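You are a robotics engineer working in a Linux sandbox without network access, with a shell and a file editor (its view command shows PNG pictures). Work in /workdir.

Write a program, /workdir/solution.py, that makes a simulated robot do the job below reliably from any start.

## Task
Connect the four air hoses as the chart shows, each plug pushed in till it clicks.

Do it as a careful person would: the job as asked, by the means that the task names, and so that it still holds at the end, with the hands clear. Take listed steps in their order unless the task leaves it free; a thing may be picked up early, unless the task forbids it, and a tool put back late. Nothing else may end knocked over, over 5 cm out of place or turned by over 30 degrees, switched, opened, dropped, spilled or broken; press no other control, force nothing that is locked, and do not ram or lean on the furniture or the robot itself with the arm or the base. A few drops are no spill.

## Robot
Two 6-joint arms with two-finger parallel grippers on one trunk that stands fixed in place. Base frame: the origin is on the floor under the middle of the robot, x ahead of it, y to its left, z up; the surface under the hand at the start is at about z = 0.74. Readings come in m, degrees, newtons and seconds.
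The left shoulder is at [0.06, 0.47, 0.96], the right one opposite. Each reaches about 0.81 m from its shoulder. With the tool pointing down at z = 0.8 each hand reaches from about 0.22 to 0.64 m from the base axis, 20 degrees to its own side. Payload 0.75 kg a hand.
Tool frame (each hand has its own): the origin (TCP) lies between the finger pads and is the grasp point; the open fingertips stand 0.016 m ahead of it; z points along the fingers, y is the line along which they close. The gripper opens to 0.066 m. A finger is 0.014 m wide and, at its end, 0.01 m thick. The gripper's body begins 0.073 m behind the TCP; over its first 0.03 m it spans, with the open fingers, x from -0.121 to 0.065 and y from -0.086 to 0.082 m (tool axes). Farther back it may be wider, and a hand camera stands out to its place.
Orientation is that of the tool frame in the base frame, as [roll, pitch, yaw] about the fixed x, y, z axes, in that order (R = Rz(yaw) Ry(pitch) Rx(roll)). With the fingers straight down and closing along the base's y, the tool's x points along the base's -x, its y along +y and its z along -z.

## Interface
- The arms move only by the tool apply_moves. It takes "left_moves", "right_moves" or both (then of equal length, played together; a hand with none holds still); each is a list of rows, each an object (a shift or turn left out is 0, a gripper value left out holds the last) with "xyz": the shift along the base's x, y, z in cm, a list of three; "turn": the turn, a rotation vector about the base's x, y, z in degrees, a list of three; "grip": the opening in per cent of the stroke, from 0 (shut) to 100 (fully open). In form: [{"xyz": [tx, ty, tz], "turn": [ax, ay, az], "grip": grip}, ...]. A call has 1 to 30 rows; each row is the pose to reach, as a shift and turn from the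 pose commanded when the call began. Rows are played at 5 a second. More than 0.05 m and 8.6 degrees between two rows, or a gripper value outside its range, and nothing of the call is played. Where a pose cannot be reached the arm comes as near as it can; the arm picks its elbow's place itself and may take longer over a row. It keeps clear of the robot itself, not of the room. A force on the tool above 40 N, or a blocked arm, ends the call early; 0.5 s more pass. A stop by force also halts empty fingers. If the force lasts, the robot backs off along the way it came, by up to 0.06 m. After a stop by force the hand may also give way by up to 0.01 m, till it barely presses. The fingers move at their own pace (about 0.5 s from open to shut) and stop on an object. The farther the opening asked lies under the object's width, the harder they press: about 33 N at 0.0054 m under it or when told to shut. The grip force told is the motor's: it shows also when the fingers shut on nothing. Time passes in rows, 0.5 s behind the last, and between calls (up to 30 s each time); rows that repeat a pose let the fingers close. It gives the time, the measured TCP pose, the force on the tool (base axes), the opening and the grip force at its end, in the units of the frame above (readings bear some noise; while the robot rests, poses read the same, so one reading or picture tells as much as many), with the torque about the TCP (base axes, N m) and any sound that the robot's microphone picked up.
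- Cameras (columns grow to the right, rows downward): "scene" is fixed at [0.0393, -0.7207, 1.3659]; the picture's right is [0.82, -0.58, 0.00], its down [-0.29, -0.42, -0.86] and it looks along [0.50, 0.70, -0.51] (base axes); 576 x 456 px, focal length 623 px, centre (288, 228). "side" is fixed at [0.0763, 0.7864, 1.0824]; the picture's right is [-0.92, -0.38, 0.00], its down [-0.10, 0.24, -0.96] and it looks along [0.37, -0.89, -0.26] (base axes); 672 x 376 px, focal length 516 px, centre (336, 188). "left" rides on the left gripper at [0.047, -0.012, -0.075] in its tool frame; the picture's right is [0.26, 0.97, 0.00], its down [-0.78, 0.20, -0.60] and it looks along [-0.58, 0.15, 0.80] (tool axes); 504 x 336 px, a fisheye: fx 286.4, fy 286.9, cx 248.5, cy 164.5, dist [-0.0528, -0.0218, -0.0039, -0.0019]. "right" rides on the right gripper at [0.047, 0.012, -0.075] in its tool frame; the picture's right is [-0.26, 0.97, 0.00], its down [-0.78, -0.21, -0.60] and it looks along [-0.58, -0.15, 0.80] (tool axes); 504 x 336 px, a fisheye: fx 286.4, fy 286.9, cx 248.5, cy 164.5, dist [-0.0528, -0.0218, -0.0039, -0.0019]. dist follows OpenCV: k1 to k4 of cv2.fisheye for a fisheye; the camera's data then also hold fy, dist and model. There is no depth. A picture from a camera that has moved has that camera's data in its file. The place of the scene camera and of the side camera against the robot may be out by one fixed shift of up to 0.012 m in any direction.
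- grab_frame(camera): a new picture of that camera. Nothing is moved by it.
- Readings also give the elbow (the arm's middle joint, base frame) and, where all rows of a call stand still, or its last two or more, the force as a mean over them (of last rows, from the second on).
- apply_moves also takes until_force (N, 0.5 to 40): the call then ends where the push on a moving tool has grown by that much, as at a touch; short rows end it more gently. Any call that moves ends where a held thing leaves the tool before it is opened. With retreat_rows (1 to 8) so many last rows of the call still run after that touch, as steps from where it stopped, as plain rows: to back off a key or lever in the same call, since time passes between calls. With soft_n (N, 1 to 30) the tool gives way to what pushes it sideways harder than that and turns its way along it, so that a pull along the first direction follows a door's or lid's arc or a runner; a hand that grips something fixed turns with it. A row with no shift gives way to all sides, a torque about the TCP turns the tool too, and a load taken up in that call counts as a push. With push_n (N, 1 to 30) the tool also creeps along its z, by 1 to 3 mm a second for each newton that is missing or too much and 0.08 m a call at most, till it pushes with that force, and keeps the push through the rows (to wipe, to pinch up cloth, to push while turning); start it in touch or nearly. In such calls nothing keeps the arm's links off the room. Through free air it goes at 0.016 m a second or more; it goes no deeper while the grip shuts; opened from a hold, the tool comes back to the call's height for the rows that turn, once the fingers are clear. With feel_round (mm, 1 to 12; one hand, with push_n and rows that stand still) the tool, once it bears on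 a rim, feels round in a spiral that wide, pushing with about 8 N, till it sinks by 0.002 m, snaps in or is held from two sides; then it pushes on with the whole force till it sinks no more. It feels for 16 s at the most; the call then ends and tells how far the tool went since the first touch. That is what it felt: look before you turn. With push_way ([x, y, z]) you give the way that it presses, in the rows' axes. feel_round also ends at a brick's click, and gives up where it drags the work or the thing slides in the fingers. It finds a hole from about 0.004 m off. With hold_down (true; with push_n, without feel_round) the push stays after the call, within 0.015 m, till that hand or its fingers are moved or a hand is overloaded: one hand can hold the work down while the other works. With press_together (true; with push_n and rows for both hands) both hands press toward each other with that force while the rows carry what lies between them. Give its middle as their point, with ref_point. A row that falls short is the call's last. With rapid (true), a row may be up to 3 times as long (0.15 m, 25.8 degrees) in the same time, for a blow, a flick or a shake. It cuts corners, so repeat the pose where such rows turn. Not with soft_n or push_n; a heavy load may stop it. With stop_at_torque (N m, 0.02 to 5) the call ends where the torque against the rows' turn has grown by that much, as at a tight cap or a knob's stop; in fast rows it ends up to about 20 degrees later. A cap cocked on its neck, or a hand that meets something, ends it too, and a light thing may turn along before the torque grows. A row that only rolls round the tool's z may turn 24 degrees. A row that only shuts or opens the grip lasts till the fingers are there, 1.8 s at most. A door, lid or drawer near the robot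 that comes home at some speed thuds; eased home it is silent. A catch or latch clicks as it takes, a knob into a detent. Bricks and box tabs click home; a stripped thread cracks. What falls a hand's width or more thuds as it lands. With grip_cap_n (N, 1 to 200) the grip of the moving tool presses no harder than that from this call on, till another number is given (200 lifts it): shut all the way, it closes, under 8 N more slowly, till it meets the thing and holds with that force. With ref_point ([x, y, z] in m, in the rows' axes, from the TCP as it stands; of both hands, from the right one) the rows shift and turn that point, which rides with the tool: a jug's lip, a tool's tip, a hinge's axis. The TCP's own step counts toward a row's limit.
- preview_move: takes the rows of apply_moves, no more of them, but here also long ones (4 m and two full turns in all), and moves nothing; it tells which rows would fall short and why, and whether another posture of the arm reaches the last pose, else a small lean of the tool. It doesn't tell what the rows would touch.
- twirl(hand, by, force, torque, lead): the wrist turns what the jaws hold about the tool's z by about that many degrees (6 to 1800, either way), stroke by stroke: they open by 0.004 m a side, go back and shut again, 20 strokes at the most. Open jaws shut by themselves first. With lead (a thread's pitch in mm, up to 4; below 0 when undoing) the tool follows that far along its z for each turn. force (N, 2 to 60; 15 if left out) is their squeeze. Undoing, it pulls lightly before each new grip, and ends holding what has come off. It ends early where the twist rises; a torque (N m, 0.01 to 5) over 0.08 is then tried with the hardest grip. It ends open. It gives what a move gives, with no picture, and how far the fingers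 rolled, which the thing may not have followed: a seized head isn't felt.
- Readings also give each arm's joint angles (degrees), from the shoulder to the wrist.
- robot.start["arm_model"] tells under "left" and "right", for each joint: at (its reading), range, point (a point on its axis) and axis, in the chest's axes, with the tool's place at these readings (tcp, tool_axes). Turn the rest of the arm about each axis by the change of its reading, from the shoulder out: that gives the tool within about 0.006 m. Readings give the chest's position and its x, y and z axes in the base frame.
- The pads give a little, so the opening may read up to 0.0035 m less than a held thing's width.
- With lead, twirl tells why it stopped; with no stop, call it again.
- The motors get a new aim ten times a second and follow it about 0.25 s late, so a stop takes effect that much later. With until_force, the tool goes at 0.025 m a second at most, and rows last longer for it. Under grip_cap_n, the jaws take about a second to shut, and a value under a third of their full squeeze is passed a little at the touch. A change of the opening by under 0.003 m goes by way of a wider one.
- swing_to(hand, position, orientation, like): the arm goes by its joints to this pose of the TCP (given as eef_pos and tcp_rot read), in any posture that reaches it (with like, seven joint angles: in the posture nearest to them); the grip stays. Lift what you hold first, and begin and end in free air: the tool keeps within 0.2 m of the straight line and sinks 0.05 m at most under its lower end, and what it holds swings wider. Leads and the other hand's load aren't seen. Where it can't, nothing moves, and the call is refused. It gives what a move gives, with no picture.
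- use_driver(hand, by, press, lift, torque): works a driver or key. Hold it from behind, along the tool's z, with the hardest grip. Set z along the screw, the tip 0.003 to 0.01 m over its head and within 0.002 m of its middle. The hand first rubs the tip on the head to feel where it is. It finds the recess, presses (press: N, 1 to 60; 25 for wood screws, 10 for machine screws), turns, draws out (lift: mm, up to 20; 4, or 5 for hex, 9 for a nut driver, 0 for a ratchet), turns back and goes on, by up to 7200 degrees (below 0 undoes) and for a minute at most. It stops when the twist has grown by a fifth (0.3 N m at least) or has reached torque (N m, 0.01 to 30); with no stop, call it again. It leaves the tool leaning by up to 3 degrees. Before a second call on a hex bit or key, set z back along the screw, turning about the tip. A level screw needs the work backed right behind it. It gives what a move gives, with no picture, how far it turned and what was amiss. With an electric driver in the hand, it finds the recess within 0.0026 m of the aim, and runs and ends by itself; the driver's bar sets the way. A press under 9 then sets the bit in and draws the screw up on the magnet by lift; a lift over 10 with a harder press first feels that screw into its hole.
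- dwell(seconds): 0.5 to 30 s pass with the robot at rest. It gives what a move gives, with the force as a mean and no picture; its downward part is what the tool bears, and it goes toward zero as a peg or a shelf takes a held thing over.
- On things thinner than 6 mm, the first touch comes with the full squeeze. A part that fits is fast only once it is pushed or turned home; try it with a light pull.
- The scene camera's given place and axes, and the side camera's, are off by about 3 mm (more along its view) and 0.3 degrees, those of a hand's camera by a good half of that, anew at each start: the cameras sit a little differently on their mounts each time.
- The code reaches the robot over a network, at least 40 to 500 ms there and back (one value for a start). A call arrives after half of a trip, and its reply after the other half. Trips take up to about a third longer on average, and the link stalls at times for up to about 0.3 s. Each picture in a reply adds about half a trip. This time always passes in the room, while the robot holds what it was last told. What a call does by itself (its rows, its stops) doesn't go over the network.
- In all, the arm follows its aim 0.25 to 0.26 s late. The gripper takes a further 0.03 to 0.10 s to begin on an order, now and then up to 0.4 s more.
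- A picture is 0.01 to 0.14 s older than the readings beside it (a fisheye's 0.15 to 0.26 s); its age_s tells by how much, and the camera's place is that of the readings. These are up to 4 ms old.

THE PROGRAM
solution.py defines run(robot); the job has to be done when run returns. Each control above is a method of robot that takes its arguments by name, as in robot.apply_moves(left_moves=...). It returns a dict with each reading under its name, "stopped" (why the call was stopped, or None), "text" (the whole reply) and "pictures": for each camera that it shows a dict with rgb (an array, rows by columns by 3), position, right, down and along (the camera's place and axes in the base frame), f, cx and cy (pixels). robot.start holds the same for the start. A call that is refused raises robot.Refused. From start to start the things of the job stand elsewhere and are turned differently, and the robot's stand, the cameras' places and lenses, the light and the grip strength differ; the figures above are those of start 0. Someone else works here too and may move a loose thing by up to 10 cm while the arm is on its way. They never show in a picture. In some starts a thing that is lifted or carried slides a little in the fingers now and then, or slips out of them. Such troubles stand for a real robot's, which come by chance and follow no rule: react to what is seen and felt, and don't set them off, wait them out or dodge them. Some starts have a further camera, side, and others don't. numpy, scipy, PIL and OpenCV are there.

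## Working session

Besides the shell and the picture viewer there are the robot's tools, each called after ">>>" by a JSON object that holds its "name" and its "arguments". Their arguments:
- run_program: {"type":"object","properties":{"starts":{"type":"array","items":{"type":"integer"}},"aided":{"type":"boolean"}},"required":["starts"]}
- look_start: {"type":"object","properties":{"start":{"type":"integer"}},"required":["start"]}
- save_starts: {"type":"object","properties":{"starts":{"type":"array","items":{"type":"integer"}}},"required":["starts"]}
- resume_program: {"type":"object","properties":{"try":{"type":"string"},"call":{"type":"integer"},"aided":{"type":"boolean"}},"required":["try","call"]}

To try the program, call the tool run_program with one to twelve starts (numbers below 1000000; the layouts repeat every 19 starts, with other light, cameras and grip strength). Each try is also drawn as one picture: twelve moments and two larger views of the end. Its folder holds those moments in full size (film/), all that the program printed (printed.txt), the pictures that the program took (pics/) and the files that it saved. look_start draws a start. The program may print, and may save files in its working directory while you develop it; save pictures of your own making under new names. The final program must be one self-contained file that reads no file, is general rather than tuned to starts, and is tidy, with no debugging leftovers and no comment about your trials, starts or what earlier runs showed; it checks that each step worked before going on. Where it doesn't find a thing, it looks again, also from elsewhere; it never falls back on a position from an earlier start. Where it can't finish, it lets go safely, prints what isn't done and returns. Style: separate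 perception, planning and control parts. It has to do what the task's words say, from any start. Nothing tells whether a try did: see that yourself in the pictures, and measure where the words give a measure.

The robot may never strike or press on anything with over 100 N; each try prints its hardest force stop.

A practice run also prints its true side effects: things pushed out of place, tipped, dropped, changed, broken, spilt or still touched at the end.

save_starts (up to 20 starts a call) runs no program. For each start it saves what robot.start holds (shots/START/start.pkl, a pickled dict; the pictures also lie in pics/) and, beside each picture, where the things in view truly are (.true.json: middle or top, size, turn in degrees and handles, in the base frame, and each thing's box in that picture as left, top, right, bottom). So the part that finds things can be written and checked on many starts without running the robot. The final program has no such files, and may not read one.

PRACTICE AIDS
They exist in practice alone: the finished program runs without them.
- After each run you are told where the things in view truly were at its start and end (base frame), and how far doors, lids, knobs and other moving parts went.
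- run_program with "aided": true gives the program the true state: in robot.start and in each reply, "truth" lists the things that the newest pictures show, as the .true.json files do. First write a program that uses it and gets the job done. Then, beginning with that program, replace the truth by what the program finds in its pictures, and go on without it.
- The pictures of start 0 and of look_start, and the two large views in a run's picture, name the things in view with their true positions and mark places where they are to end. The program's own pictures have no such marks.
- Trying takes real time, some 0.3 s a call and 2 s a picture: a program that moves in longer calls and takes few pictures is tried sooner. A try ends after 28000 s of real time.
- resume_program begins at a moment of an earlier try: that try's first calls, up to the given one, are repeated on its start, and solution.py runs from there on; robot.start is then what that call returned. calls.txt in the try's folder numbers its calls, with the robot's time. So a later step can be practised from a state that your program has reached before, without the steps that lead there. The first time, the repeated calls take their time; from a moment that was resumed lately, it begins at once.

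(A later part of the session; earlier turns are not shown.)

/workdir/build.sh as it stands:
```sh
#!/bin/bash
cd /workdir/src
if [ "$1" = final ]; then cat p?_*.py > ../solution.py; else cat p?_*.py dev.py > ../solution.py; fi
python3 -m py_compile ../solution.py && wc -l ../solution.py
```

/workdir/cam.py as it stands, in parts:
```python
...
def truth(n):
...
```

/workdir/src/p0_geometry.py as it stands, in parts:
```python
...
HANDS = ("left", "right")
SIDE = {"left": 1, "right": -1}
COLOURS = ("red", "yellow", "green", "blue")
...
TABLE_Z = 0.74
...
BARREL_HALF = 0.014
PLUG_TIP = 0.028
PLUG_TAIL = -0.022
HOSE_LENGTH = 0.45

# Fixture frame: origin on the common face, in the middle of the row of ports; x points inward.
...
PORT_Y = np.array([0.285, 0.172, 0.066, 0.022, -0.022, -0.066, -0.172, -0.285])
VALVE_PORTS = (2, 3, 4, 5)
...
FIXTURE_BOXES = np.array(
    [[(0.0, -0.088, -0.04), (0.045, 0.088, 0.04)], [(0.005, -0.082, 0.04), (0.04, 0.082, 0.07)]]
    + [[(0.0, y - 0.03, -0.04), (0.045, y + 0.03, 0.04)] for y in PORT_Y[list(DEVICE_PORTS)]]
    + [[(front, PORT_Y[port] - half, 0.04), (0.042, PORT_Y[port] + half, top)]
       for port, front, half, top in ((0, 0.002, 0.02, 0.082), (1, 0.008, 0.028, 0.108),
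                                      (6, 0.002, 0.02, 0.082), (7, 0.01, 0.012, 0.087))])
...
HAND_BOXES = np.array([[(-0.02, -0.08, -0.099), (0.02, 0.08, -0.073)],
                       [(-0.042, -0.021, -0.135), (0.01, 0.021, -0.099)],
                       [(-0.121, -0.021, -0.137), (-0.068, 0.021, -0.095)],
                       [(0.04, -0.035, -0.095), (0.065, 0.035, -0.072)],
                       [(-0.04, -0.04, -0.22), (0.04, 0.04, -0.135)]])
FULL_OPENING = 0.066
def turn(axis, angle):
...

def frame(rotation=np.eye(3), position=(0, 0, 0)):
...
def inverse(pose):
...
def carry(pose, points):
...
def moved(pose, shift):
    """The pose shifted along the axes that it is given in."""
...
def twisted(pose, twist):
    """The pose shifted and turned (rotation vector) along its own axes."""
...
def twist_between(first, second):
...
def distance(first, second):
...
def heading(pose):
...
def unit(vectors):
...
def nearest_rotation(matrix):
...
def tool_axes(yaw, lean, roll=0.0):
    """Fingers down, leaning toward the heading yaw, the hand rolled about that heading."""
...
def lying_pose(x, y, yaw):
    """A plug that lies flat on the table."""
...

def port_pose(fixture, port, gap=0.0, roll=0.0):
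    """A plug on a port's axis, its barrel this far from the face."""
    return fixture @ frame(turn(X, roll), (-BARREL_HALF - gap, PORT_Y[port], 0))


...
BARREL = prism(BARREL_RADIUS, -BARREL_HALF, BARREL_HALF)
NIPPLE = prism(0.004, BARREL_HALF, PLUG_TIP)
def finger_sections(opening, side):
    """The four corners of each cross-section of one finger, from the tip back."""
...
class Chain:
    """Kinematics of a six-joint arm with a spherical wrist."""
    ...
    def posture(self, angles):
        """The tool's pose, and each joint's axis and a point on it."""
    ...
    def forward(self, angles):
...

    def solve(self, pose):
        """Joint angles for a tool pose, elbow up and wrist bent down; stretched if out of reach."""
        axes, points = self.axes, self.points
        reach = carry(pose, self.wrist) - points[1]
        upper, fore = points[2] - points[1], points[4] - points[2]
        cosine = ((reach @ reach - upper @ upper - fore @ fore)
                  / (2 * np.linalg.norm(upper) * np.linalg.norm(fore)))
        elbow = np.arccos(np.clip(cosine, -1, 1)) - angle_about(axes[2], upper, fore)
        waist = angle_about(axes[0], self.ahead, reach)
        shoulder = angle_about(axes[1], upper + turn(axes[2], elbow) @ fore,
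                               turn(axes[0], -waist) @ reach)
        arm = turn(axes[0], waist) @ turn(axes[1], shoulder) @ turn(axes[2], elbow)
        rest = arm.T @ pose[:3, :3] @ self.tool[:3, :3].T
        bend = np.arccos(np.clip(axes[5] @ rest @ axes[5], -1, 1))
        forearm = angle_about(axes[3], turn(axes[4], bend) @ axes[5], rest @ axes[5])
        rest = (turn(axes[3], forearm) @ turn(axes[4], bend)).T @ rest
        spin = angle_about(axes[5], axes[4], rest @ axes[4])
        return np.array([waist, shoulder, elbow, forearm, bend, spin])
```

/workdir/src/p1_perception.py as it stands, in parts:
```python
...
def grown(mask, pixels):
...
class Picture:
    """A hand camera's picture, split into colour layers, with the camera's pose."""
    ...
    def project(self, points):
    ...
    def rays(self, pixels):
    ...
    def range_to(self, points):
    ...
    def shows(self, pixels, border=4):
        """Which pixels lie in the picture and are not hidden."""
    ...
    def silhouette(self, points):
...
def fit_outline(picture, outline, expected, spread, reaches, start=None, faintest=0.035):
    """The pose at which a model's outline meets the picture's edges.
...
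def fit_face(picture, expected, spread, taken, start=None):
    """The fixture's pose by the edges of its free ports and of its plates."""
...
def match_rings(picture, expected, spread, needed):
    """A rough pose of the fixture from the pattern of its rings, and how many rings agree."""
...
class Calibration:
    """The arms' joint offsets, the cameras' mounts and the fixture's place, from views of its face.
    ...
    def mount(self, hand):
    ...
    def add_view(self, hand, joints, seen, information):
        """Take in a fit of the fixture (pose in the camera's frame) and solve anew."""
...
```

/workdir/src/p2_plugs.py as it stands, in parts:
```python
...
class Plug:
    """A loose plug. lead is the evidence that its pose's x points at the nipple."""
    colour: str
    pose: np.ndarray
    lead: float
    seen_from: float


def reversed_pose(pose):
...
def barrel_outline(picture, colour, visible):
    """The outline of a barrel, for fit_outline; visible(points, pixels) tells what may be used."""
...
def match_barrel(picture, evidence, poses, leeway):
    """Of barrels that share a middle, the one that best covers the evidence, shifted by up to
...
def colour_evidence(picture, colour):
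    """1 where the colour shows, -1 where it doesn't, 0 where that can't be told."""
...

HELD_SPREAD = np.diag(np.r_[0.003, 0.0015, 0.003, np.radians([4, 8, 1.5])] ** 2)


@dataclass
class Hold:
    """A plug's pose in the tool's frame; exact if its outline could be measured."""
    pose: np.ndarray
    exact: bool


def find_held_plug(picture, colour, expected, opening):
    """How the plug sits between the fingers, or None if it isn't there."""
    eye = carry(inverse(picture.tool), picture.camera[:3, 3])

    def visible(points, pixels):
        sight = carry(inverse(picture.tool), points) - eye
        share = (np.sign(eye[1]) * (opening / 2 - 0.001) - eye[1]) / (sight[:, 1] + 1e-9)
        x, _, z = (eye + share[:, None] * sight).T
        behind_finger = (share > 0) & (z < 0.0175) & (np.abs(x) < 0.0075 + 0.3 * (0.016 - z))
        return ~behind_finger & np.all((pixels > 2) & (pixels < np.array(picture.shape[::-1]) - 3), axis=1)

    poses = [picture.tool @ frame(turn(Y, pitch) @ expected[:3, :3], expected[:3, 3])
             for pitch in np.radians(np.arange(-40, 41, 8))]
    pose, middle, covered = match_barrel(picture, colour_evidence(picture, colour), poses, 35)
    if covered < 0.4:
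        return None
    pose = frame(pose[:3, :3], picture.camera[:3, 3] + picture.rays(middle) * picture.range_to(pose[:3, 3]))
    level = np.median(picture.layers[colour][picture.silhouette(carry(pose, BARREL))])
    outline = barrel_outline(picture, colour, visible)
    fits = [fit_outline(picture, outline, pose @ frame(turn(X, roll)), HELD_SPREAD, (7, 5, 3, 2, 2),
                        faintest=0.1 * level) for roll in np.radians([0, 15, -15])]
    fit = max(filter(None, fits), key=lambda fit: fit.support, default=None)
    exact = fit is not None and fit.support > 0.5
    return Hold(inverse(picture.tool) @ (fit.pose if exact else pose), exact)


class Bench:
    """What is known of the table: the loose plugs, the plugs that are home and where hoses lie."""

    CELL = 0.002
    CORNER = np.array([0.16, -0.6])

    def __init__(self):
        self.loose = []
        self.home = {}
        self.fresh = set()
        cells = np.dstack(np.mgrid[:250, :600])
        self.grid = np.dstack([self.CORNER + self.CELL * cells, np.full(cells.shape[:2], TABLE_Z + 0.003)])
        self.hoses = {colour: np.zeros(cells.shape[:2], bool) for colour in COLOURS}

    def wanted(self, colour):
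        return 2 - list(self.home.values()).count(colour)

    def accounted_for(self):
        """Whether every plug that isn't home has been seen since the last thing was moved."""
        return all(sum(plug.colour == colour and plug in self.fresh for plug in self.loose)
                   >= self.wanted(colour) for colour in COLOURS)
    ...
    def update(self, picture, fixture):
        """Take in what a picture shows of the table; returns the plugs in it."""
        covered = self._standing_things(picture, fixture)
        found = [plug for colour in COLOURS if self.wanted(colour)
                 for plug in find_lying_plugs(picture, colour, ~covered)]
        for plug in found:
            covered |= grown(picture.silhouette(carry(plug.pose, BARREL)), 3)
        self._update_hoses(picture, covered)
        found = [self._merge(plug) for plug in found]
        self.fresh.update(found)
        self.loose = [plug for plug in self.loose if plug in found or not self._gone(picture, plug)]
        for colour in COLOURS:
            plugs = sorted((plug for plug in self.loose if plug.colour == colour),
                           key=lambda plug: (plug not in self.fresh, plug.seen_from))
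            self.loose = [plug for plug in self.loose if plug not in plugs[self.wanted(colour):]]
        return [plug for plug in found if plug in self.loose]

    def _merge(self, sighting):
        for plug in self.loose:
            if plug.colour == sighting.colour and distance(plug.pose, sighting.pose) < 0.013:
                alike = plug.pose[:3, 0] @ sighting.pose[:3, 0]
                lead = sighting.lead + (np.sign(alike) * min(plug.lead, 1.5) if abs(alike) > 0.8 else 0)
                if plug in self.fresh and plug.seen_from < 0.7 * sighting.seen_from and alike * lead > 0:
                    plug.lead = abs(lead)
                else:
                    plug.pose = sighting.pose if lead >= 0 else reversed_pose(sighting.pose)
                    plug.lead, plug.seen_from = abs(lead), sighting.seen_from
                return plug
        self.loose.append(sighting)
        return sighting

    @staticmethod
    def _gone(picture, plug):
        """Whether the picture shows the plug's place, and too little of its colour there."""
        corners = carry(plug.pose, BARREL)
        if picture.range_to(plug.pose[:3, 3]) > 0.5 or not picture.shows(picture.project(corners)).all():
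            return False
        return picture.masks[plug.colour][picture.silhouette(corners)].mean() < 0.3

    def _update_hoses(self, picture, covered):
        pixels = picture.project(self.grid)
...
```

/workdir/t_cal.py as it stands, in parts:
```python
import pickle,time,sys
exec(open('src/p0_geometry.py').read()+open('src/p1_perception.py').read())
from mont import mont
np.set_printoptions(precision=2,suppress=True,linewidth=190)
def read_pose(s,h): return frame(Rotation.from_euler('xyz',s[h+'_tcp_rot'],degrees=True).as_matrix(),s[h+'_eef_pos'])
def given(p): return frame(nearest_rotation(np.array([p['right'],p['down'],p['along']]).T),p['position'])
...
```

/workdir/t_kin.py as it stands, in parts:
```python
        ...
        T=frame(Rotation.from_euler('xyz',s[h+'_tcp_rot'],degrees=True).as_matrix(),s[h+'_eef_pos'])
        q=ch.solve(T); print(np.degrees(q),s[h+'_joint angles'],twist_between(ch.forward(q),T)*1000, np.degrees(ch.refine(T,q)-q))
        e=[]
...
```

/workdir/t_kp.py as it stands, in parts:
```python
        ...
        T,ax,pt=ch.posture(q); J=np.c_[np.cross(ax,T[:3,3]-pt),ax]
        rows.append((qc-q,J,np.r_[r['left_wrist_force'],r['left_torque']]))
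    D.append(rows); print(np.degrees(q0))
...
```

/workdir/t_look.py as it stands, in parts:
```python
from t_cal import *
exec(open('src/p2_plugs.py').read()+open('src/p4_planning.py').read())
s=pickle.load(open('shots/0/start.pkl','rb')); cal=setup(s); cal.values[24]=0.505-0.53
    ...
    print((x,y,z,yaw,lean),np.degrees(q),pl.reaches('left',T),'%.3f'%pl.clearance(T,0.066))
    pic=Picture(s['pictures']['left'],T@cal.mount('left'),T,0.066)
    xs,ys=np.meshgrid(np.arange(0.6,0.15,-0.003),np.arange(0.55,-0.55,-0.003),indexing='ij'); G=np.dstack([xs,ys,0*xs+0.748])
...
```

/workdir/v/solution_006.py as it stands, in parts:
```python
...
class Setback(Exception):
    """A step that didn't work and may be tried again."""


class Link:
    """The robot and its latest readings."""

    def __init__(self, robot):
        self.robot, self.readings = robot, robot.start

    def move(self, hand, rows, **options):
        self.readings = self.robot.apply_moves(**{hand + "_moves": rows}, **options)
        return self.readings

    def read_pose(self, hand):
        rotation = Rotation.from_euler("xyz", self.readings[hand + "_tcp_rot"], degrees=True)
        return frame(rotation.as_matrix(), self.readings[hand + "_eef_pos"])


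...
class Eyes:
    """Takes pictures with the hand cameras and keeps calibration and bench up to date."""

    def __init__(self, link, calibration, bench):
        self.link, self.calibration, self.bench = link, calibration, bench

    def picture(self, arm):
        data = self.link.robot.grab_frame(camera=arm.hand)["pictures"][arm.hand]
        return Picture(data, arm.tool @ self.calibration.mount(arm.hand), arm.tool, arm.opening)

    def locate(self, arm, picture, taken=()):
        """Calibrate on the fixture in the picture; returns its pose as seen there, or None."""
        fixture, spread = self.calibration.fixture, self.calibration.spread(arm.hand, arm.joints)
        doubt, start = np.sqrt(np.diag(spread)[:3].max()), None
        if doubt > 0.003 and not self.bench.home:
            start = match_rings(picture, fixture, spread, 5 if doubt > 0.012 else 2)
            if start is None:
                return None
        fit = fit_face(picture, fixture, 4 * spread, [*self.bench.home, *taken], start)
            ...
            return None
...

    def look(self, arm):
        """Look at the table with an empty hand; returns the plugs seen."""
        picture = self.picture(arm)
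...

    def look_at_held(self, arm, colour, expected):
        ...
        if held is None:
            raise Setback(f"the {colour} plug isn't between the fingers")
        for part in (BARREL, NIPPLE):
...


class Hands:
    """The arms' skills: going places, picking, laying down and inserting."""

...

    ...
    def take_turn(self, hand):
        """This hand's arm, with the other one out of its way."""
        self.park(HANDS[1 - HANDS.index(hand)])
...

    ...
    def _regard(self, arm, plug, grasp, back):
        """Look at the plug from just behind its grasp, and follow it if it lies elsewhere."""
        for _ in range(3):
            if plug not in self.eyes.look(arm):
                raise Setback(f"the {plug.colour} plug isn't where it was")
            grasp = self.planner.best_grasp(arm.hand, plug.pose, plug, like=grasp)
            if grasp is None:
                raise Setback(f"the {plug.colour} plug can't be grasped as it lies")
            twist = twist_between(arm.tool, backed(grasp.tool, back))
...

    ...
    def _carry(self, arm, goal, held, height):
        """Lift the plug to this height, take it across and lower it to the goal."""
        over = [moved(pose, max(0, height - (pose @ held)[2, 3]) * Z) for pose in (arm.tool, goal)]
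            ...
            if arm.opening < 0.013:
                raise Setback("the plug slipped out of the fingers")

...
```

View /workdir/v/a.png

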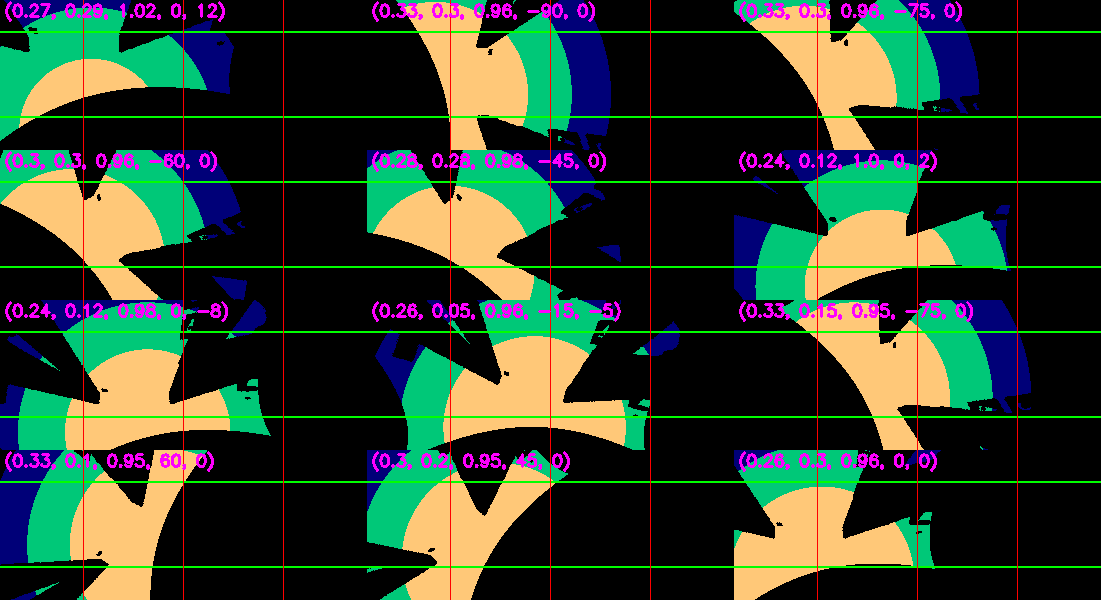

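```bash
cd /workdir && python3 - <<'EOF'
import re
p='src/p0_geometry.py'; s=open(p).read()
s=s.replace('''PLUG_TAIL = -0.022
''','''PLUG_TAIL = -0.022
NIPPLE_LENGTH = PLUG_TIP - BARREL_HALF
''')
s=s.replace('''def port_pose(fixture, port, gap=0.0, roll=0.0):
    """A plug on a port's axis, its barrel this far from the face."""
    return fixture @ frame(turn(X, roll), (-BARREL_HALF - gap, PORT_Y[port], 0))
''','''def port_pose(fixture, port, depth=NIPPLE_LENGTH, roll=0.0):
    """A plug on a port's axis, its tip this deep behind the face."""
    return fixture @ frame(turn(X, roll), (depth - PLUG_TIP, PORT_Y[port], 0))


def held_pose(axis, place):
    """The pose in the tool's frame of a plug with this axis, its z on the side of the wrist."""
    across = unit(np.cross(axis, Z))
    return frame(np.c_[axis, across, np.cross(axis, across)], place)


def squared(held):
    """A plug's pose in the tool's frame as the flat pads leave it: in their middle plane."""
    return held_pose(unit(held[:3, 0] * (1, 0, 1)), held[:3, 3] * (1, 0, 1))
''')
s=s.replace('''    def solve(self, pose):''','''    def torques(self, angles, force):
        """The joint torques with which the tool exerts this force."""
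        tool, axes, points = self.posture(angles)
        return np.cross(axes, tool[:3, 3] - points) @ force

    def holding_torques(self, angles):
        """The joint torques that bear the weight of upper arm, forearm and hand."""
        tool, axes, points = self.posture(angles)
        parts = (((points[1] + points[2]) / 2, 7.8, 2), ((points[2] + points[4]) / 2, 8.8, 4),
                 (carry(tool, (0, 0, -0.11)), 8.8, 6))
        return sum(weight * np.cross(axes, middle - points)[:, 2] * (np.arange(6) < joints)
                   for middle, weight, joints in parts)

    def solve(self, pose):''')
open(p,'w').write(s)

p='src/p2_plugs.py'; s=open(p).read()
s=s.replace('''    """A loose plug. lead is the evidence that its pose's x points at the nipple."""
    colour: str
    pose: np.ndarray
    lead: float
    seen_from: float
''','''    """A loose plug. lead is the evidence that its pose's x points at the nipple."""
    colour: str
    pose: np.ndarray
    lead: float
    seen_from: float
    port: int = None
''')
a=s.index('HELD_SPREAD ='); b=s.index('class Bench:')
s=s[:a]+'''HELD_SPREAD = np.diag(np.r_[0.003, 0.0015, 0.003, np.radians([4, 8, 1.5])] ** 2)


@dataclass
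class Hold:
    """A plug's pose in the tool's frame; firm if it was measured and lies well between the pads."""
    pose: np.ndarray
    firm: bool


def fit_rolled_barrel(picture, colour, expected, spread, visible):
    """The best fit of a near barrel whose turn about its axis is unsure, or None."""
    level = np.median(picture.layers[colour][picture.silhouette(carry(expected, BARREL))])
    outline = barrel_outline(picture, colour, visible)
    best, needed = None, 0.5
    for roll in np.radians([0, 15, -15]):
        fit = fit_outline(picture, outline, expected @ frame(turn(X, roll)), spread, (7, 5, 3, 2, 2),
                          faintest=0.1 * level)
        if fit and fit.support > needed:
            best, needed = fit, fit.support + 0.04
    return best


def find_held_plug(picture, colour, expected, opening):
    """How the plug sits between the fingers, or None if it isn't there."""
    eye = carry(inverse(picture.tool), picture.camera[:3, 3])

    def visible(points, pixels):
        sight = carry(inverse(picture.tool), points) - eye
        share = (np.sign(eye[1]) * (opening / 2 - 0.001) - eye[1]) / (sight[:, 1] + 1e-9)
        x, _, z = (eye + share[:, None] * sight).T
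        behind_finger = (share > 0) & (z < 0.0175) & (np.abs(x) < 0.0075 + 0.3 * (0.016 - z))
        return ~behind_finger & np.all((pixels > 2) & (pixels < np.array(picture.shape[::-1]) - 3), axis=1)

    poses = [picture.tool @ frame(turn(Y, pitch) @ expected[:3, :3], expected[:3, 3])
             for pitch in np.radians(np.arange(-40, 41, 8))]
    pose, middle, covered = match_barrel(picture, colour_evidence(picture, colour), poses, 35)
    if covered < 0.4:
        return None
    pose = frame(pose[:3, :3], picture.camera[:3, 3] + picture.rays(middle) * picture.range_to(pose[:3, 3]))
    fit = fit_rolled_barrel(picture, colour, pose, HELD_SPREAD, visible)
    held = inverse(picture.tool) @ (fit.pose if fit else pose)
    axis, place = held[:3, 0], held[:3, 3]
    firm = (fit is not None and opening < 0.0172 and abs(axis[1]) < 0.1
            and abs(place[0]) < 0.01 and place[2] < 0.0145)
    return Hold(held_pose(axis, place), firm)


SEATED_SPREAD = np.diag(np.r_[0.003, 0.0005, 0.0005, np.radians([6, 1.5, 1.5])] ** 2)


def find_seated_plug(picture, colour, fixture, port):
    """How deep the tip of a plug of this colour is in the port, or None if there is none."""
    def coverage(depth):
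        inside = picture.silhouette(carry(port_pose(fixture, port, depth), BARREL)) & ~picture.hidden
        return picture.masks[colour][inside].mean() if inside.any() else 0

    depth = max(np.arange(NIPPLE_LENGTH, 0, -0.002), key=coverage)
    if coverage(depth) < 0.5:
        return None
    fit = fit_rolled_barrel(picture, colour, port_pose(fixture, port, depth), SEATED_SPREAD,
                            lambda points, pixels: picture.shows(pixels, 2))
    return carry(inverse(fixture) @ fit.pose, PLUG_TIP * X)[0] if fit else depth


'''+s[b:]
s=s.replace('''        self.hoses = {colour: np.zeros(cells.shape[:2], bool) for colour in COLOURS}
''','''        self.hoses = {colour: np.zeros(cells.shape[:2], bool) for colour in COLOURS}
        self.surveyed = np.zeros(cells.shape[:2], bool)

    def disturb(self):
        """Things may have moved: nothing counts as freshly seen any more."""
        self.fresh.clear()
        self.surveyed[:] = False
''')
s=s.replace('''        found = [self._merge(plug) for plug in found]
''','''        found = self._merge(found)
''')
a=s.index('    def _merge(self'); b=s.index('    @staticmethod\n    def _gone')
s=s[:a]+'''    def _merge(self, sightings):
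        """The known plugs that the sightings belong to; the rest become known."""
        gaps = np.array([[min(0.03, distance(seen.pose, plug.pose) + (seen.colour != plug.colour))
                          for plug in self.loose] for seen in sightings]).reshape(len(sightings), len(self.loose))
        known = {row: self.loose[column] for row, column in zip(*linear_sum_assignment(gaps))
                 if gaps[row, column] < 0.03}
        for row, plug in known.items():
            seen = sightings[row]
            alike = plug.pose[:3, 0] @ seen.pose[:3, 0]
            lead = seen.lead + (np.sign(alike) * min(plug.lead, 1.5) if abs(alike) > 0.7 else 0)
            if not (plug in self.fresh and plug.seen_from < 0.7 * seen.seen_from and alike * lead > 0
                    and distance(plug.pose, seen.pose) < 0.01):
                plug.pose = seen.pose if lead >= 0 else reversed_pose(seen.pose)
                plug.seen_from = seen.seen_from
            plug.lead = abs(lead)
        self.loose += [seen for row, seen in enumerate(sightings) if row not in known]
        return [known.get(row, seen) for row, seen in enumerate(sightings)]

'''+s[b:]
s=s.replace('''        for colour in COLOURS:
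            self.hoses[colour][seen]''','''        self.surveyed |= seen
        for colour in COLOURS:
            self.hoses[colour][seen]''')
open(p,'w').write(s)
EOF
cat > src/p4_planning.py <<'EOF'
# ======================================================================================
# Planning
# ======================================================================================

STAND_OFF = 0.028
CARRY_Z = TABLE_Z + 0.08
HOVER = 0.065
PLATFORM = np.array([[(-0.5, -0.7, 0.0), (0.17, 0.7, 0.835)]])
CHART_ZONE = np.array([[(0.085, -0.6, -0.04), (0.4, 0.6, 0.3)]])


def box_edges(low, high, spacing=0.009):
    """Points along the twelve edges of a box."""
    axes = [np.linspace(a, b, int((b - a) / spacing) + 2) for a, b in zip(low, high)]
    points = np.array(list(itertools.product(*axes)))
    return points[((points == low) | (points == high)).sum(axis=1) >= 2]


HAND_POINTS = np.vstack([box_edges(low, high) for low, high in HAND_BOXES])


@functools.lru_cache(maxsize=32)
def finger_points(opening):
    sections = [finger_sections(opening, side) for side in (-1, 1)]
    return np.vstack([np.linspace(a, b, 5).reshape(-1, 3) for finger in sections
                      for a, b in zip(finger, finger[1:])])


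def gap_to_boxes(points, boxes):
    outside = np.maximum(boxes[:, 0] - points[:, None], points[:, None] - boxes[:, 1])
    return np.sqrt((np.maximum(outside, 0) ** 2).sum(axis=2).min())


def backed(tool, length):
    """The tool drawn back along its fingers."""
    return moved(tool, -length * tool[:3, 2])


def patch(x_range, y_range):
    """Points that cover a rectangle in a plug's level plane."""
    xs, ys = np.meshgrid(np.arange(*x_range, 0.002), np.arange(*y_range, 0.002))
    return np.c_[xs.ravel(), ys.ravel(), np.zeros(xs.size)]


SPOT_CORE = patch((-0.024, 0.026), (-0.022, 0.023))
SPOT_SURROUND = patch((-0.06, 0.036), (-0.034, 0.035))[::3]


def grasping_pose(pose, opening, lean, roll=0.0, skew=0.0, rise=0.001):
    """The tool round a lying plug, with the fingertips at least rise above the table."""
    axes = tool_axes(heading(pose) + skew, lean, roll)
    tool = frame(axes, carry(pose, (-0.002, 0, 0)) - 0.009 * axes[:, 2])
    lowest = carry(tool, finger_points(opening))[:, 2].min()
    return backed(tool, max(0, TABLE_Z + rise - lowest) / -axes[2, 2])


def usual_hold(lean=np.radians(28)):
    pose = lying_pose(0, 0, 0)
    return squared(inverse(grasping_pose(pose, 0.03, lean)) @ pose)


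@dataclass
class Grasp:
    """A way to take a lying plug; direct if the same hand can then put it into its port."""
    hand: str
    manner: tuple
    tool: np.ndarray
    opening: float
    direct: bool
    crowding: float
    cost: float


@dataclass
class Approach:
    """A held plug's way into a port, with the hand rolled about the port's axis."""
    fixture: np.ndarray
    port: int
    held: np.ndarray
    roll: float

    def tool(self, depth, aside=(0, 0)):
        plug = port_pose(self.fixture, self.port, depth, self.roll)
        return moved(plug, self.fixture[:3, 1:3] @ aside) @ inverse(self.held)

    def tip(self, tool):
        """Where the plug's tip is, from the middle of the port's mouth."""
        return carry(inverse(self.fixture) @ tool @ self.held, PLUG_TIP * X) - PORT_Y[self.port] * Y


class Planner:
    LEANS = (28, 35, 22, 16, 8)
    ROLLS = (0, 7, -7, 14, -14, 21, -21, 28, -28)
    SKEWS = (0, 15, -15, 30, -30, 45, -45, 180, 160, -160, 140, -140)
    STYLES = ((0.031, 0.001, 0), (0.024, 0.001, 0.6), (0.028, 0.0045, 1.2))
    HAND_OVER_COST = 4

    def __init__(self, calibration, bench):
        self.calibration, self.bench = calibration, bench
        self.failures = []
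        self.handed_over = None

    # --- reach and clearance ---

    def reaches(self, hand, tool, tight=False):
        """Whether the arm has this pose inside its range, neither stretched nor at a straight wrist."""
        joints = self.calibration.joints(hand, tool)
        limits = self.calibration.chains[hand].limits + np.radians([2.5, -2.5])
        _, _, elbow, forearm, bend, _ = np.degrees(joints)
        return (np.all((joints > limits[:, 0]) & (joints < limits[:, 1])) and abs(forearm) < 125
                and elbow > (28 if tight else 36) and bend > (10 if tight else 14))

    def clearance(self, tool, opening, ignored=None):
        """How far the hand stays from the fixture, the chart, the robot's platform and the plugs."""
        fingers, body = carry(tool, finger_points(opening)), carry(tool, HAND_POINTS)
        points = np.vstack([fingers, body])
        local = carry(inverse(self.calibration.fixture), points)
        boxes = [FIXTURE_BOXES, CHART_ZONE] + [
            [[(-0.04, PORT_Y[port] - 0.008, -0.008), (0, PORT_Y[port] + 0.008, 0.008)]]
            for port in self.bench.home]
        gaps = [gap_to_boxes(local, np.vstack(boxes)), gap_to_boxes(points, PLATFORM),
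                body[:, 2].min() - TABLE_Z - 0.018]
        for plug in self.bench.loose:
            if plug is not ignored and distance(plug.pose, tool) < 0.09:
                gaps.append(0.002 + gap_to_boxes(carry(inverse(plug.pose), fingers), np.array(
                    [[(PLUG_TAIL, -0.008, -0.008), (PLUG_TIP - 0.004, 0.008, 0.008)]])))
        return min(gaps)

    def route(self, hand, start, goal, opening, load=None):
        """Joint readings to pass between two tool poses, as low as is clear; None if no way is."""
        needed = min(0.015, 0.8 * min(self.clearance(pose, opening) for pose in (start, goal)))
        floor = min(start[2, 3], goal[2, 3], TABLE_Z + 0.08) - 0.012
        for rise in (0, 0.03, 0.06, 0.1, 0.15):
            level = max(start[2, 3], goal[2, 3]) + rise
            poses = [start, goal]
            if rise:
                poses[1:1] = [moved(pose, (level - pose[2, 3]) * Z) for pose in (start, goal)]
            path = [self.calibration.joints(hand, pose) for pose in poses]
            tools = [self.calibration.tool(hand, joints) for first, second in zip(path, path[1:])
                     for joints in np.linspace(first, second, 12)]
            if all(self.clearance(tool, opening) >= needed and tool[2, 3] > floor
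                   and (load is None or self._load_is_clear(tool @ load)) for tool in tools):
                return path[1:]
        return None

    def _load_is_clear(self, plug):
        points = carry(inverse(self.calibration.fixture) @ plug, np.vstack([BARREL, NIPPLE]))
        return gap_to_boxes(points, FIXTURE_BOXES) > 0.004

    # --- insertions ---

    def approach(self, hand, port, held, tight=False, first_roll=0.0):
        """The least rolled way in which this hand can put the held plug into the port, or None."""
        for roll in [first_roll, *np.radians([0, 8, -8, 16, -16, 24, -24] + [30, -30] * tight)]:
            approach = Approach(self.calibration.fixture, port, held, roll)
            home, outside = approach.tool(NIPPLE_LENGTH), approach.tool(-STAND_OFF)
            poses = (approach.tool(NIPPLE_LENGTH + 0.004), outside, moved(outside, 0.04 * Z))
            if (all(self.reaches(hand, pose, tight) for pose in poses)
                    and min(self.clearance(backed(home, back), 0.026) for back in (0, 0.02))
                    > (0.001 if tight else 0.003)):
                return approach
        return None

    # --- grasps ---

    def _manners(self, hand, port):
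        """Lean, roll and skew of the hand against a lying plug, in degrees, the easiest first."""
        manners = []
        for lean in self.LEANS:
            approach = self.approach(hand, port, usual_hold(np.radians(lean)))
            for roll, skew in itertools.product(self.ROLLS, self.SKEWS):
                direct = approach is not None and skew == 0 and abs(roll) < 15
                askew = abs((skew + 90) % 180 - 90)
                cost = (abs(lean - 28) / 20 + (abs(roll) / 9) ** 1.5 + (askew / 14) ** 1.5 + (askew > 0)
                        + 2 * (abs(skew) > 90) + (3 * abs(approach.roll) if direct else self.HAND_OVER_COST))
                manners.append((cost, direct, (lean, roll, skew)))
        return sorted(manners)

    def best_grasp(self, hand, plug, like=None):
        """The easiest grasp; one in the manner of like is kept unless another is clearly better."""
        best = None
        for floor, direct, angles in self._manners(hand, plug.port):
            if best and floor >= best.cost:
                break
            for opening, rise, extra in self.STYLES:
                tool = grasping_pose(plug.pose, opening, *np.radians(angles), rise)
                if not (self.reaches(hand, tool) and self.reaches(hand, backed(tool, HOVER))):
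                    break
                if min(self.clearance(backed(tool, back), opening, plug) for back in (0, 0.03)) < 0.004:
                    continue
                side = patch((-0.015, 0.01), (0.0105, opening / 2 + 0.005))
                clutter = self.bench.clutter(carry(plug.pose, np.vstack([side, side * (1, -1, 1)])))
                crowding = min(8, 60 * clutter) * (1 if rise < 0.004 else 0.5)
                manner = (plug.port, hand, opening, *angles)
                cost = (floor + extra + crowding + 0.7 * (like is not None and like.manner[3:] != angles)
                        + sum((failed == manner) + 0.7 * (failed[:3] == manner[:3]) for failed in self.failures))
                if best is None or cost < best.cost:
                    best = Grasp(hand, manner, tool, opening, direct, crowding, cost)
        return best

    # --- handing over by way of the table ---

    def best_spot(self, plug, hand, hold):
        """Where this hand lays the plug down, for a hand to take it squarely and put it into its port."""
        takers = [taker for taker in HANDS if self.approach(taker, plug.port, usual_hold())]
        best, best_cost = None, np.inf
        for cost, *place in self._spots(plug, hold.firm):
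            if cost >= best_cost:
                break
            spot = lying_pose(*place)
            tool = spot @ inverse(squared(hold.pose))
            if (self.reaches(hand, tool) and self.reaches(hand, moved(tool, 0.07 * Z))
                    and self.clearance(tool, 0.03, plug) > 0.012):
                able = {taker for taker in HANDS if self._takes_easily(taker, spot, plug)}
                cost += 0 if able.intersection(takers) else self.HAND_OVER_COST if able else np.inf
                if cost < best_cost:
                    best, best_cost = spot, cost
        return best

    def _spots(self, plug, firm):
        """Free places with their costs, the cheapest first. A loose hold makes a long way costly."""
        others = [other for other in self.bench.loose if other is not plug]
        colours = [colour for colour in COLOURS if colour != plug.colour]
        target, anchor = port_pose(self.calibration.fixture, plug.port), self._other_end(plug)
        spots = []
        for x, y in itertools.product(np.arange(0.3, target[0, 3] - 0.04, 0.02), np.arange(-0.36, 0.37, 0.02)):
            for yaw in np.radians([0, 25, -25, 50, -50, 75, -75, 95, -95]):
                spot = lying_pose(x, y, yaw)
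                tail = carry(spot, (-0.08, 0, 0))
                if (np.linalg.norm(tail - anchor) > HOSE_LENGTH - 0.12
                        or any(distance(other.pose, spot) < 0.055 for other in others)):
                    continue
                hose = np.vstack([np.linspace(spot[:3, 3], tail, 5), np.linspace(tail, anchor, 12)])
                swing = np.arccos(np.clip(spot[:3, 0] @ plug.pose[:3, 0], -1, 1))
                cost = ((6 if firm else 16) * distance(spot, plug.pose) + (0.1 if firm else 1) * swing
                        + 5 * distance(spot, target) + 0.3 * abs(yaw)
                        + 80 * self.bench.clutter(carry(spot, SPOT_CORE), colours)
                        + 20 * self.bench.clutter(carry(spot, SPOT_SURROUND), colours)
                        + sum(0.7 for other in others if other.colour != plug.colour
                              and np.linalg.norm(hose - other.pose[:3, 3], axis=1).min() < 0.035))
                spots.append((cost, x, y, yaw))
        return sorted(spots)

    def _takes_easily(self, hand, spot, plug):
        """Whether the usual grasp is open to this hand even if the plug comes to lie a little off."""
        offsets = ((0.012, 0, 0), (0, -0.012 * SIDE[hand], 0), (0, 0, 0.25), (0, 0, -0.25))
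        tools = [lying_pose(*(np.r_[spot[:2, 3], heading(spot)] + offset)) @ inverse(usual_hold())
                 for offset in offsets]
        return all(self.reaches(hand, tool) and self.reaches(hand, backed(tool, HOVER))
                   and self.clearance(tool, 0.031, plug) > 0.005 for tool in tools)

    def _other_end(self, plug):
        """Roughly where the hose leaves its other plug; a loose one gives way somewhat."""
        for port, colour in self.bench.home.items():
            if colour == plug.colour:
                return carry(port_pose(self.calibration.fixture, port), (-0.05, 0, 0))
        ends = [other for other in self.bench.loose if other is not plug and other.colour == plug.colour]
        return carry((ends or [plug])[0].pose, (-0.1, 0, 0))

    # --- the order of work ---

    def assign_ports(self, wiring):
        """Give each loose plug a port; the two ends of a hose keep their sides, so that it doesn't curl."""
        for colour, ports in wiring.items():
            plugs = [plug for plug in self.bench.loose if plug.colour == colour]
            free = sorted(set(ports) - set(self.bench.home) - {plug.port for plug in plugs})
            plugs = [plug for plug in plugs if plug.port is None]
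            leftward = np.cross(Z, sum(plug.pose[:3, 0] for plug in plugs) + 0.01 * X)
            for plug, port in zip(sorted(plugs, key=lambda plug: -plug.pose[:3, 3] @ leftward), free):
                plug.port = port

    def next_step(self, wiring):
        """The plug to take next and its grasp: free ones first, and those that hoses would later cover."""
        self.assign_ports(wiring)
        best, best_rank = None, np.inf
        for plug in sorted(self.bench.loose, key=self._patience):
            if self._patience(plug) >= best_rank:
                break
            grasps = [grasp for grasp in (self.best_grasp(hand, plug) for hand in HANDS) if grasp]
            if grasps:
                grasp = min(grasps, key=lambda grasp: grasp.cost)
                rank = self._patience(plug) + grasp.crowding + 0.05 * grasp.cost
                if rank < best_rank:
                    best, best_rank = (plug, grasp), rank
        return best

    def _patience(self, plug):
        """How well a plug can wait: the nearer to the fixture, the sooner a hose will cover it."""
        return (25 * (self.calibration.fixture[0, 3] - plug.pose[0, 3]) + 4 * (plug.port in VALVE_PORTS)
                + 1.5 * sum(failed[0] == plug.port for failed in self.failures)
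                - 10 * (plug.port == self.handed_over))


EOF
cat > src/p5_control.py <<'EOF'
# ======================================================================================
# Control
# ======================================================================================

class Setback(Exception):
    """A step that didn't work and may be tried again."""


class Link:
    """The robot and its latest readings."""

    def __init__(self, robot):
        self.robot, self.readings = robot, robot.start

    def move(self, hand, rows):
        """Play rows; returns why they were stopped, or None."""
        try:
            self.readings = self.robot.apply_moves(**{hand + "_moves": rows})
        except self.robot.Refused as refusal:
            return f"refused: {refusal}"
        return self.readings["stopped"]

    def stay(self, hand):
        """Make the pose that is read the commanded one; returns whether the robot did so."""
        try:
            self.readings = self.robot.swing_to(
                hand=hand, position=self.readings[hand + "_eef_pos"],
                orientation=self.readings[hand + "_tcp_rot"], like=self.readings[hand + "_joint angles"])
        except self.robot.Refused:
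            return False
        return not self.readings["stopped"]

    def read_pose(self, hand):
        rotation = Rotation.from_euler("xyz", self.readings[hand + "_tcp_rot"], degrees=True)
        return frame(rotation.as_matrix(), self.readings[hand + "_eef_pos"])

    def heard_click(self):
        return any(line.startswith("heard") and ("snap" in line or "click" in line)
                   for line in self.readings["text"].splitlines())


class Arm:
    """Moves one arm to true poses. Its joints sag under load and stop short by their friction,
    so the aim leads the goal by both, and by what the last free move still lacked."""

    SAG = np.radians([0, 0.141, 0.131, 0, 0.5, 0])
    FRICTION = np.radians([0.115, 0.12, 0.4, 0.2, 0.16, 0.2])
    FRICTION_BY_LOAD = np.radians([0, 0.087, 0, 0, 0, 0])
    STIFFNESS = np.array([110, 400, 340, 80, 100, 40])
    STILL = np.radians([0.06, 0.06, 0.08, 0.12, 0.1, 0.15])
    MOST_BIAS = np.radians([0.6, 0.6, 0.6, 1, 1, 1])

    def __init__(self, hand, link, calibration):
        self.hand, self.link, self.calibration = hand, link, calibration
        self.chain = calibration.chains[hand]
        self.aim, self.aim_known = self.joints, False
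        self.ways, self.bias, self.bias_at = np.zeros(6), np.zeros(6), self.joints
        self.hold = None

    @property
    def joints(self):
        return self.chain.solve(self.link.read_pose(self.hand))

    @property
    def tool(self):
        return self.calibration.tool(self.hand, self.joints)

    @property
    def opening(self):
        return self.link.readings[self.hand + "_width"]

    @property
    def force(self):
        return np.array(self.link.readings[self.hand + "_wrist_force"])

    def _lead(self, joints):
        load = self.chain.holding_torques(joints)
        return self.SAG * load + self.ways * (self.FRICTION + self.FRICTION_BY_LOAD * np.abs(load))

    def _bias(self, joints):
        return self.bias * np.exp(-(np.abs(joints - self.bias_at)[:3].max() / np.radians(15)) ** 2)

    def _find_aim(self):
        """At the start and after a stop the robot's aim isn't known; set it anew."""
        if not self.aim_known:
            joints = self.joints
            self.aim_known = self.link.stay(self.hand)
            if self.aim_known:
                self.aim = joints

    def follow(self, path, pace=0.03, opening=None, touching=False):
        """Go through these joint readings in rows of about the length pace."""
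        self._find_aim()
        aims, joints, driven = [], self.joints, np.zeros(6, bool)
        for goal in path:
            moving = np.abs(goal - joints) > self.STILL
            self.ways = np.where(moving, np.sign(goal - joints), self.ways)
            joints, driven = np.where(moving, goal, joints), driven | moving
            aims.append(goal + self._lead(goal) + self._bias(goal))
        self._play(aims, pace, opening)
        joints = self.joints
        if np.abs(joints - path[-1]).max() > np.radians(3):
            self.aim_known = False
            raise Setback(f"the {self.hand} arm didn't get where it should")
        if not touching:
            lacking = np.clip(self.aim - joints - self._lead(joints), -self.MOST_BIAS, self.MOST_BIAS)
            self.bias, self.bias_at = np.where(driven, lacking, self._bias(joints)), joints

    def line(self, *goals, pace=0.015, **options):
        """Go straight from one true pose to the next."""
        poses = [self.tool]
        for goal in goals:
            start, twist = poses[-1], twist_between(poses[-1], goal)
            count = int(max(np.linalg.norm(twist[:3]) / pace, np.linalg.norm(twist[3:]) / 0.08)) + 1
            poses += [twisted(start, share * twist) for share in np.linspace(0, 1, count + 1)[1:]]
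        self.follow([self.calibration.joints(self.hand, pose) for pose in poses[1:]], **options)

    def press(self, goal, force):
        """Aim at a pose, and as far beyond it as the joints give way under this force."""
        self._find_aim()
        joints = self.calibration.joints(self.hand, goal)
        give = self.chain.torques(joints, force) / self.STIFFNESS
        self._play([joints + self._lead(joints) + self._bias(joints) + give], 0.008, None)

    def relax(self, goal):
        self.ways = np.zeros(6)
        self.press(goal, np.zeros(3))

    def grip(self, opening):
        if self.link.move(self.hand, [{"grip": 100 * opening / FULL_OPENING}] * 2):
            self.aim_known = False

    def _play(self, aims, pace, opening):
        steps = [step for first, second in zip([self.aim] + aims, aims)
                 for step in self._steps(first, second, pace)]
        for first in range(0, len(steps), 28):
            batch = steps[first:first + 28]
            origin, rows = self.chain.forward(self.aim), []
            for joints in batch + batch[-1:]:
                twist = twist_between(origin, self.chain.forward(joints))
                shift, rotation = twist.reshape(2, 3) @ origin[:3, :3].T
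                rows.append({"xyz": (100 * shift).tolist(), "turn": np.degrees(rotation).tolist()})
            if opening is not None:
                rows[0]["grip"] = 100 * opening / FULL_OPENING
            stopped = self.link.move(self.hand, rows)
            if stopped:
                self.aim, self.aim_known = self.joints, False
                raise Setback(f"the {self.hand} arm: {stopped}")
            self.aim = batch[-1]

    def _steps(self, first, second, pace):
        """The aims after first, up to second, close enough together to be rows."""
        poses = [self.chain.forward(joints) for joints in np.linspace(first, second, 9)]
        twists = np.array([twist_between(a, b) for a, b in zip(poses, poses[1:])]).reshape(-1, 2, 3)
        shift, angle = 8 * np.linalg.norm(twists, axis=2).max(axis=0)
        count = max(shift / pace, angle / np.radians(7.5), np.abs(second - first).max() / np.radians(12))
        return np.linspace(first, second, int(count) + 2)[1:]


class Eyes:
    """Takes pictures with the hand cameras and keeps calibration and bench up to date."""

    def __init__(self, link, calibration, bench):
        self.link, self.calibration, self.bench = link, calibration, bench

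    def picture(self, arm):
        data = self.link.robot.grab_frame(camera=arm.hand)["pictures"][arm.hand]
        return Picture(data, arm.tool @ self.calibration.mount(arm.hand), arm.tool, arm.opening)

    def locate(self, arm, picture, taken=()):
        """Calibrate on the fixture in the picture; returns its pose as seen there, or None."""
        fixture, spread = self.calibration.fixture, self.calibration.spread(arm.hand, arm.joints)
        doubt, start = np.sqrt(np.diag(spread)[:3].max()), None
        if doubt > 0.003 and not self.bench.home:
            start = match_rings(picture, fixture, spread, 5 if doubt > 0.012 else 2)
            if start is None:
                return None
        fit = fit_face(picture, fixture, 4 * spread, [*self.bench.home, *taken], start)
        if fit is None or fit.edges < 25 or fit.support < 0.6:
            return None
        seen = inverse(picture.camera) @ fit.pose
        self.calibration.add_view(arm.hand, arm.joints, seen, fit.information)
        picture.tool, picture.camera = arm.tool, arm.tool @ self.calibration.mount(arm.hand)
        return picture.camera @ seen

    def look(self, arm):
        """Look at the table with an empty hand; returns the plugs seen."""
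        picture = self.picture(arm)
        self.locate(arm, picture)
        if self.calibration.count(arm.hand) < 2:
            return []
        return self.bench.update(picture, self.calibration.fixture)

    def look_at_held(self, arm, colour):
        """Measure the arm's hold anew; returns the fixture's pose as seen past the plug, or None."""
        picture = self.picture(arm)
        arm.hold = find_held_plug(picture, colour, squared(arm.hold.pose), arm.opening)
        if arm.hold is None:
            raise Setback(f"the {colour} plug isn't between the fingers")
        for part in (BARREL, NIPPLE):
            picture.hidden |= grown(picture.silhouette(carry(picture.tool @ arm.hold.pose, part)), 3)
        return self.locate(arm, picture)

    def look_at_ports(self, arm, colours):
        """For those of the ports that are well in view: how deep a plug of its colour is in, or None."""
        picture = self.picture(arm)
        seen = self.locate(arm, picture, colours)
        fixture = self.calibration.fixture if seen is None else seen
        barrels = {port: carry(port_pose(fixture, port), BARREL) for port in colours}
        return {port: find_seated_plug(picture, colours[port], fixture, port)
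                for port, barrel in barrels.items()
                if picture.range_to(barrel).max() < 0.26 and picture.shows(picture.project(barrel)).mean() > 0.8}

    def would_show(self, hand, tool, points):
        """Which points the hand's camera would show well from this pose, past the open fingers."""
        data = self.link.robot.start["pictures"][hand]
        picture = Picture(data, tool @ self.calibration.mount(hand), tool, FULL_OPENING)
        return picture.shows(picture.project(points), 14) & (picture.range_to(points) < 0.46)


class Hands:
    """The arms' skills: going places, picking, laying down and inserting."""

    PARKED = (0.34, 0.36, 0.96, -90, 0)
    NUDGES = 0.0012 * np.array([(0, 0), (0, 0), (1, 0), (-1, 0), (0, 1), (0, -1)])
    PUSHES = ((0.008, 4), (0.011, 9), (0.014, 14), (0.014, 19), (0.014, 24), (0.014, 29))

    def __init__(self, link, calibration, planner, eyes):
        self.link, self.planner, self.eyes = link, planner, eyes
        self.arms = {hand: Arm(hand, link, calibration) for hand in HANDS}

    # --- going places ---

    def go(self, arm, goal, opening=None):
        widest = round(max(arm.opening, opening or 0), 3)
        path = self.planner.route(arm.hand, arm.tool, goal, widest, arm.hold and arm.hold.pose)
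        if path is None:
            raise Setback(f"there is no clear way for the {arm.hand} hand")
        arm.follow(path, pace=0.02 if arm.hold else 0.04, opening=opening)

    def park(self, hand):
        arm, pose = self.arms[hand], look_out(hand, *self.PARKED)
        if distance(arm.tool, pose) > 0.03:
            self.go(arm, pose, FULL_OPENING)

    def take_turn(self, hand):
        """This hand's arm, with the other one out of its way."""
        self.park(HANDS[1 - HANDS.index(hand)])
        return self.arms[hand]

    def _carry(self, arm, goal, height):
        """Lift the plug to this height, take it across and lower it to the goal."""
        over = [moved(pose, max(0, height - (pose @ arm.hold.pose)[2, 3]) * Z) for pose in (arm.tool, goal)]
        for pose in over + [goal]:
            if distance(arm.tool, pose) > 0.01 or pose is goal:
                self.go(arm, pose)
            if arm.opening < 0.012:
                raise Setback("the plug slipped out of the fingers")

    # --- picking and laying down ---

    def pick(self, plug, grasp):
        """Take the plug off the table."""
        arm = self.take_turn(grasp.hand)
        self.go(arm, backed(grasp.tool, HOVER), 0.04)
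        grasp = self._regard(arm, plug, grasp, HOVER)
        arm.line(backed(grasp.tool, 0.02), opening=grasp.opening)
        grasp = self._regard(arm, plug, grasp, 0.02)
        arm.line(backed(grasp.tool, 0.012), grasp.tool, pace=0.006, opening=grasp.opening, touching=True)
        self._close_on(arm, plug.colour, plug.pose)
        arm.line(moved(arm.tool, 0.025 * Z), pace=0.008)
        self.eyes.look_at_held(arm, plug.colour)

    def _regard(self, arm, plug, grasp, back):
        """Look at the plug from just behind its grasp, and follow it if it lies elsewhere."""
        for _ in range(3):
            if plug not in self.eyes.look(arm):
                raise Setback(f"the {plug.colour} plug isn't where it was")
            grasp = self.planner.best_grasp(arm.hand, plug, like=grasp)
            if grasp is None:
                raise Setback(f"the {plug.colour} plug can't be grasped as it lies")
            twist = twist_between(arm.tool, backed(grasp.tool, back))
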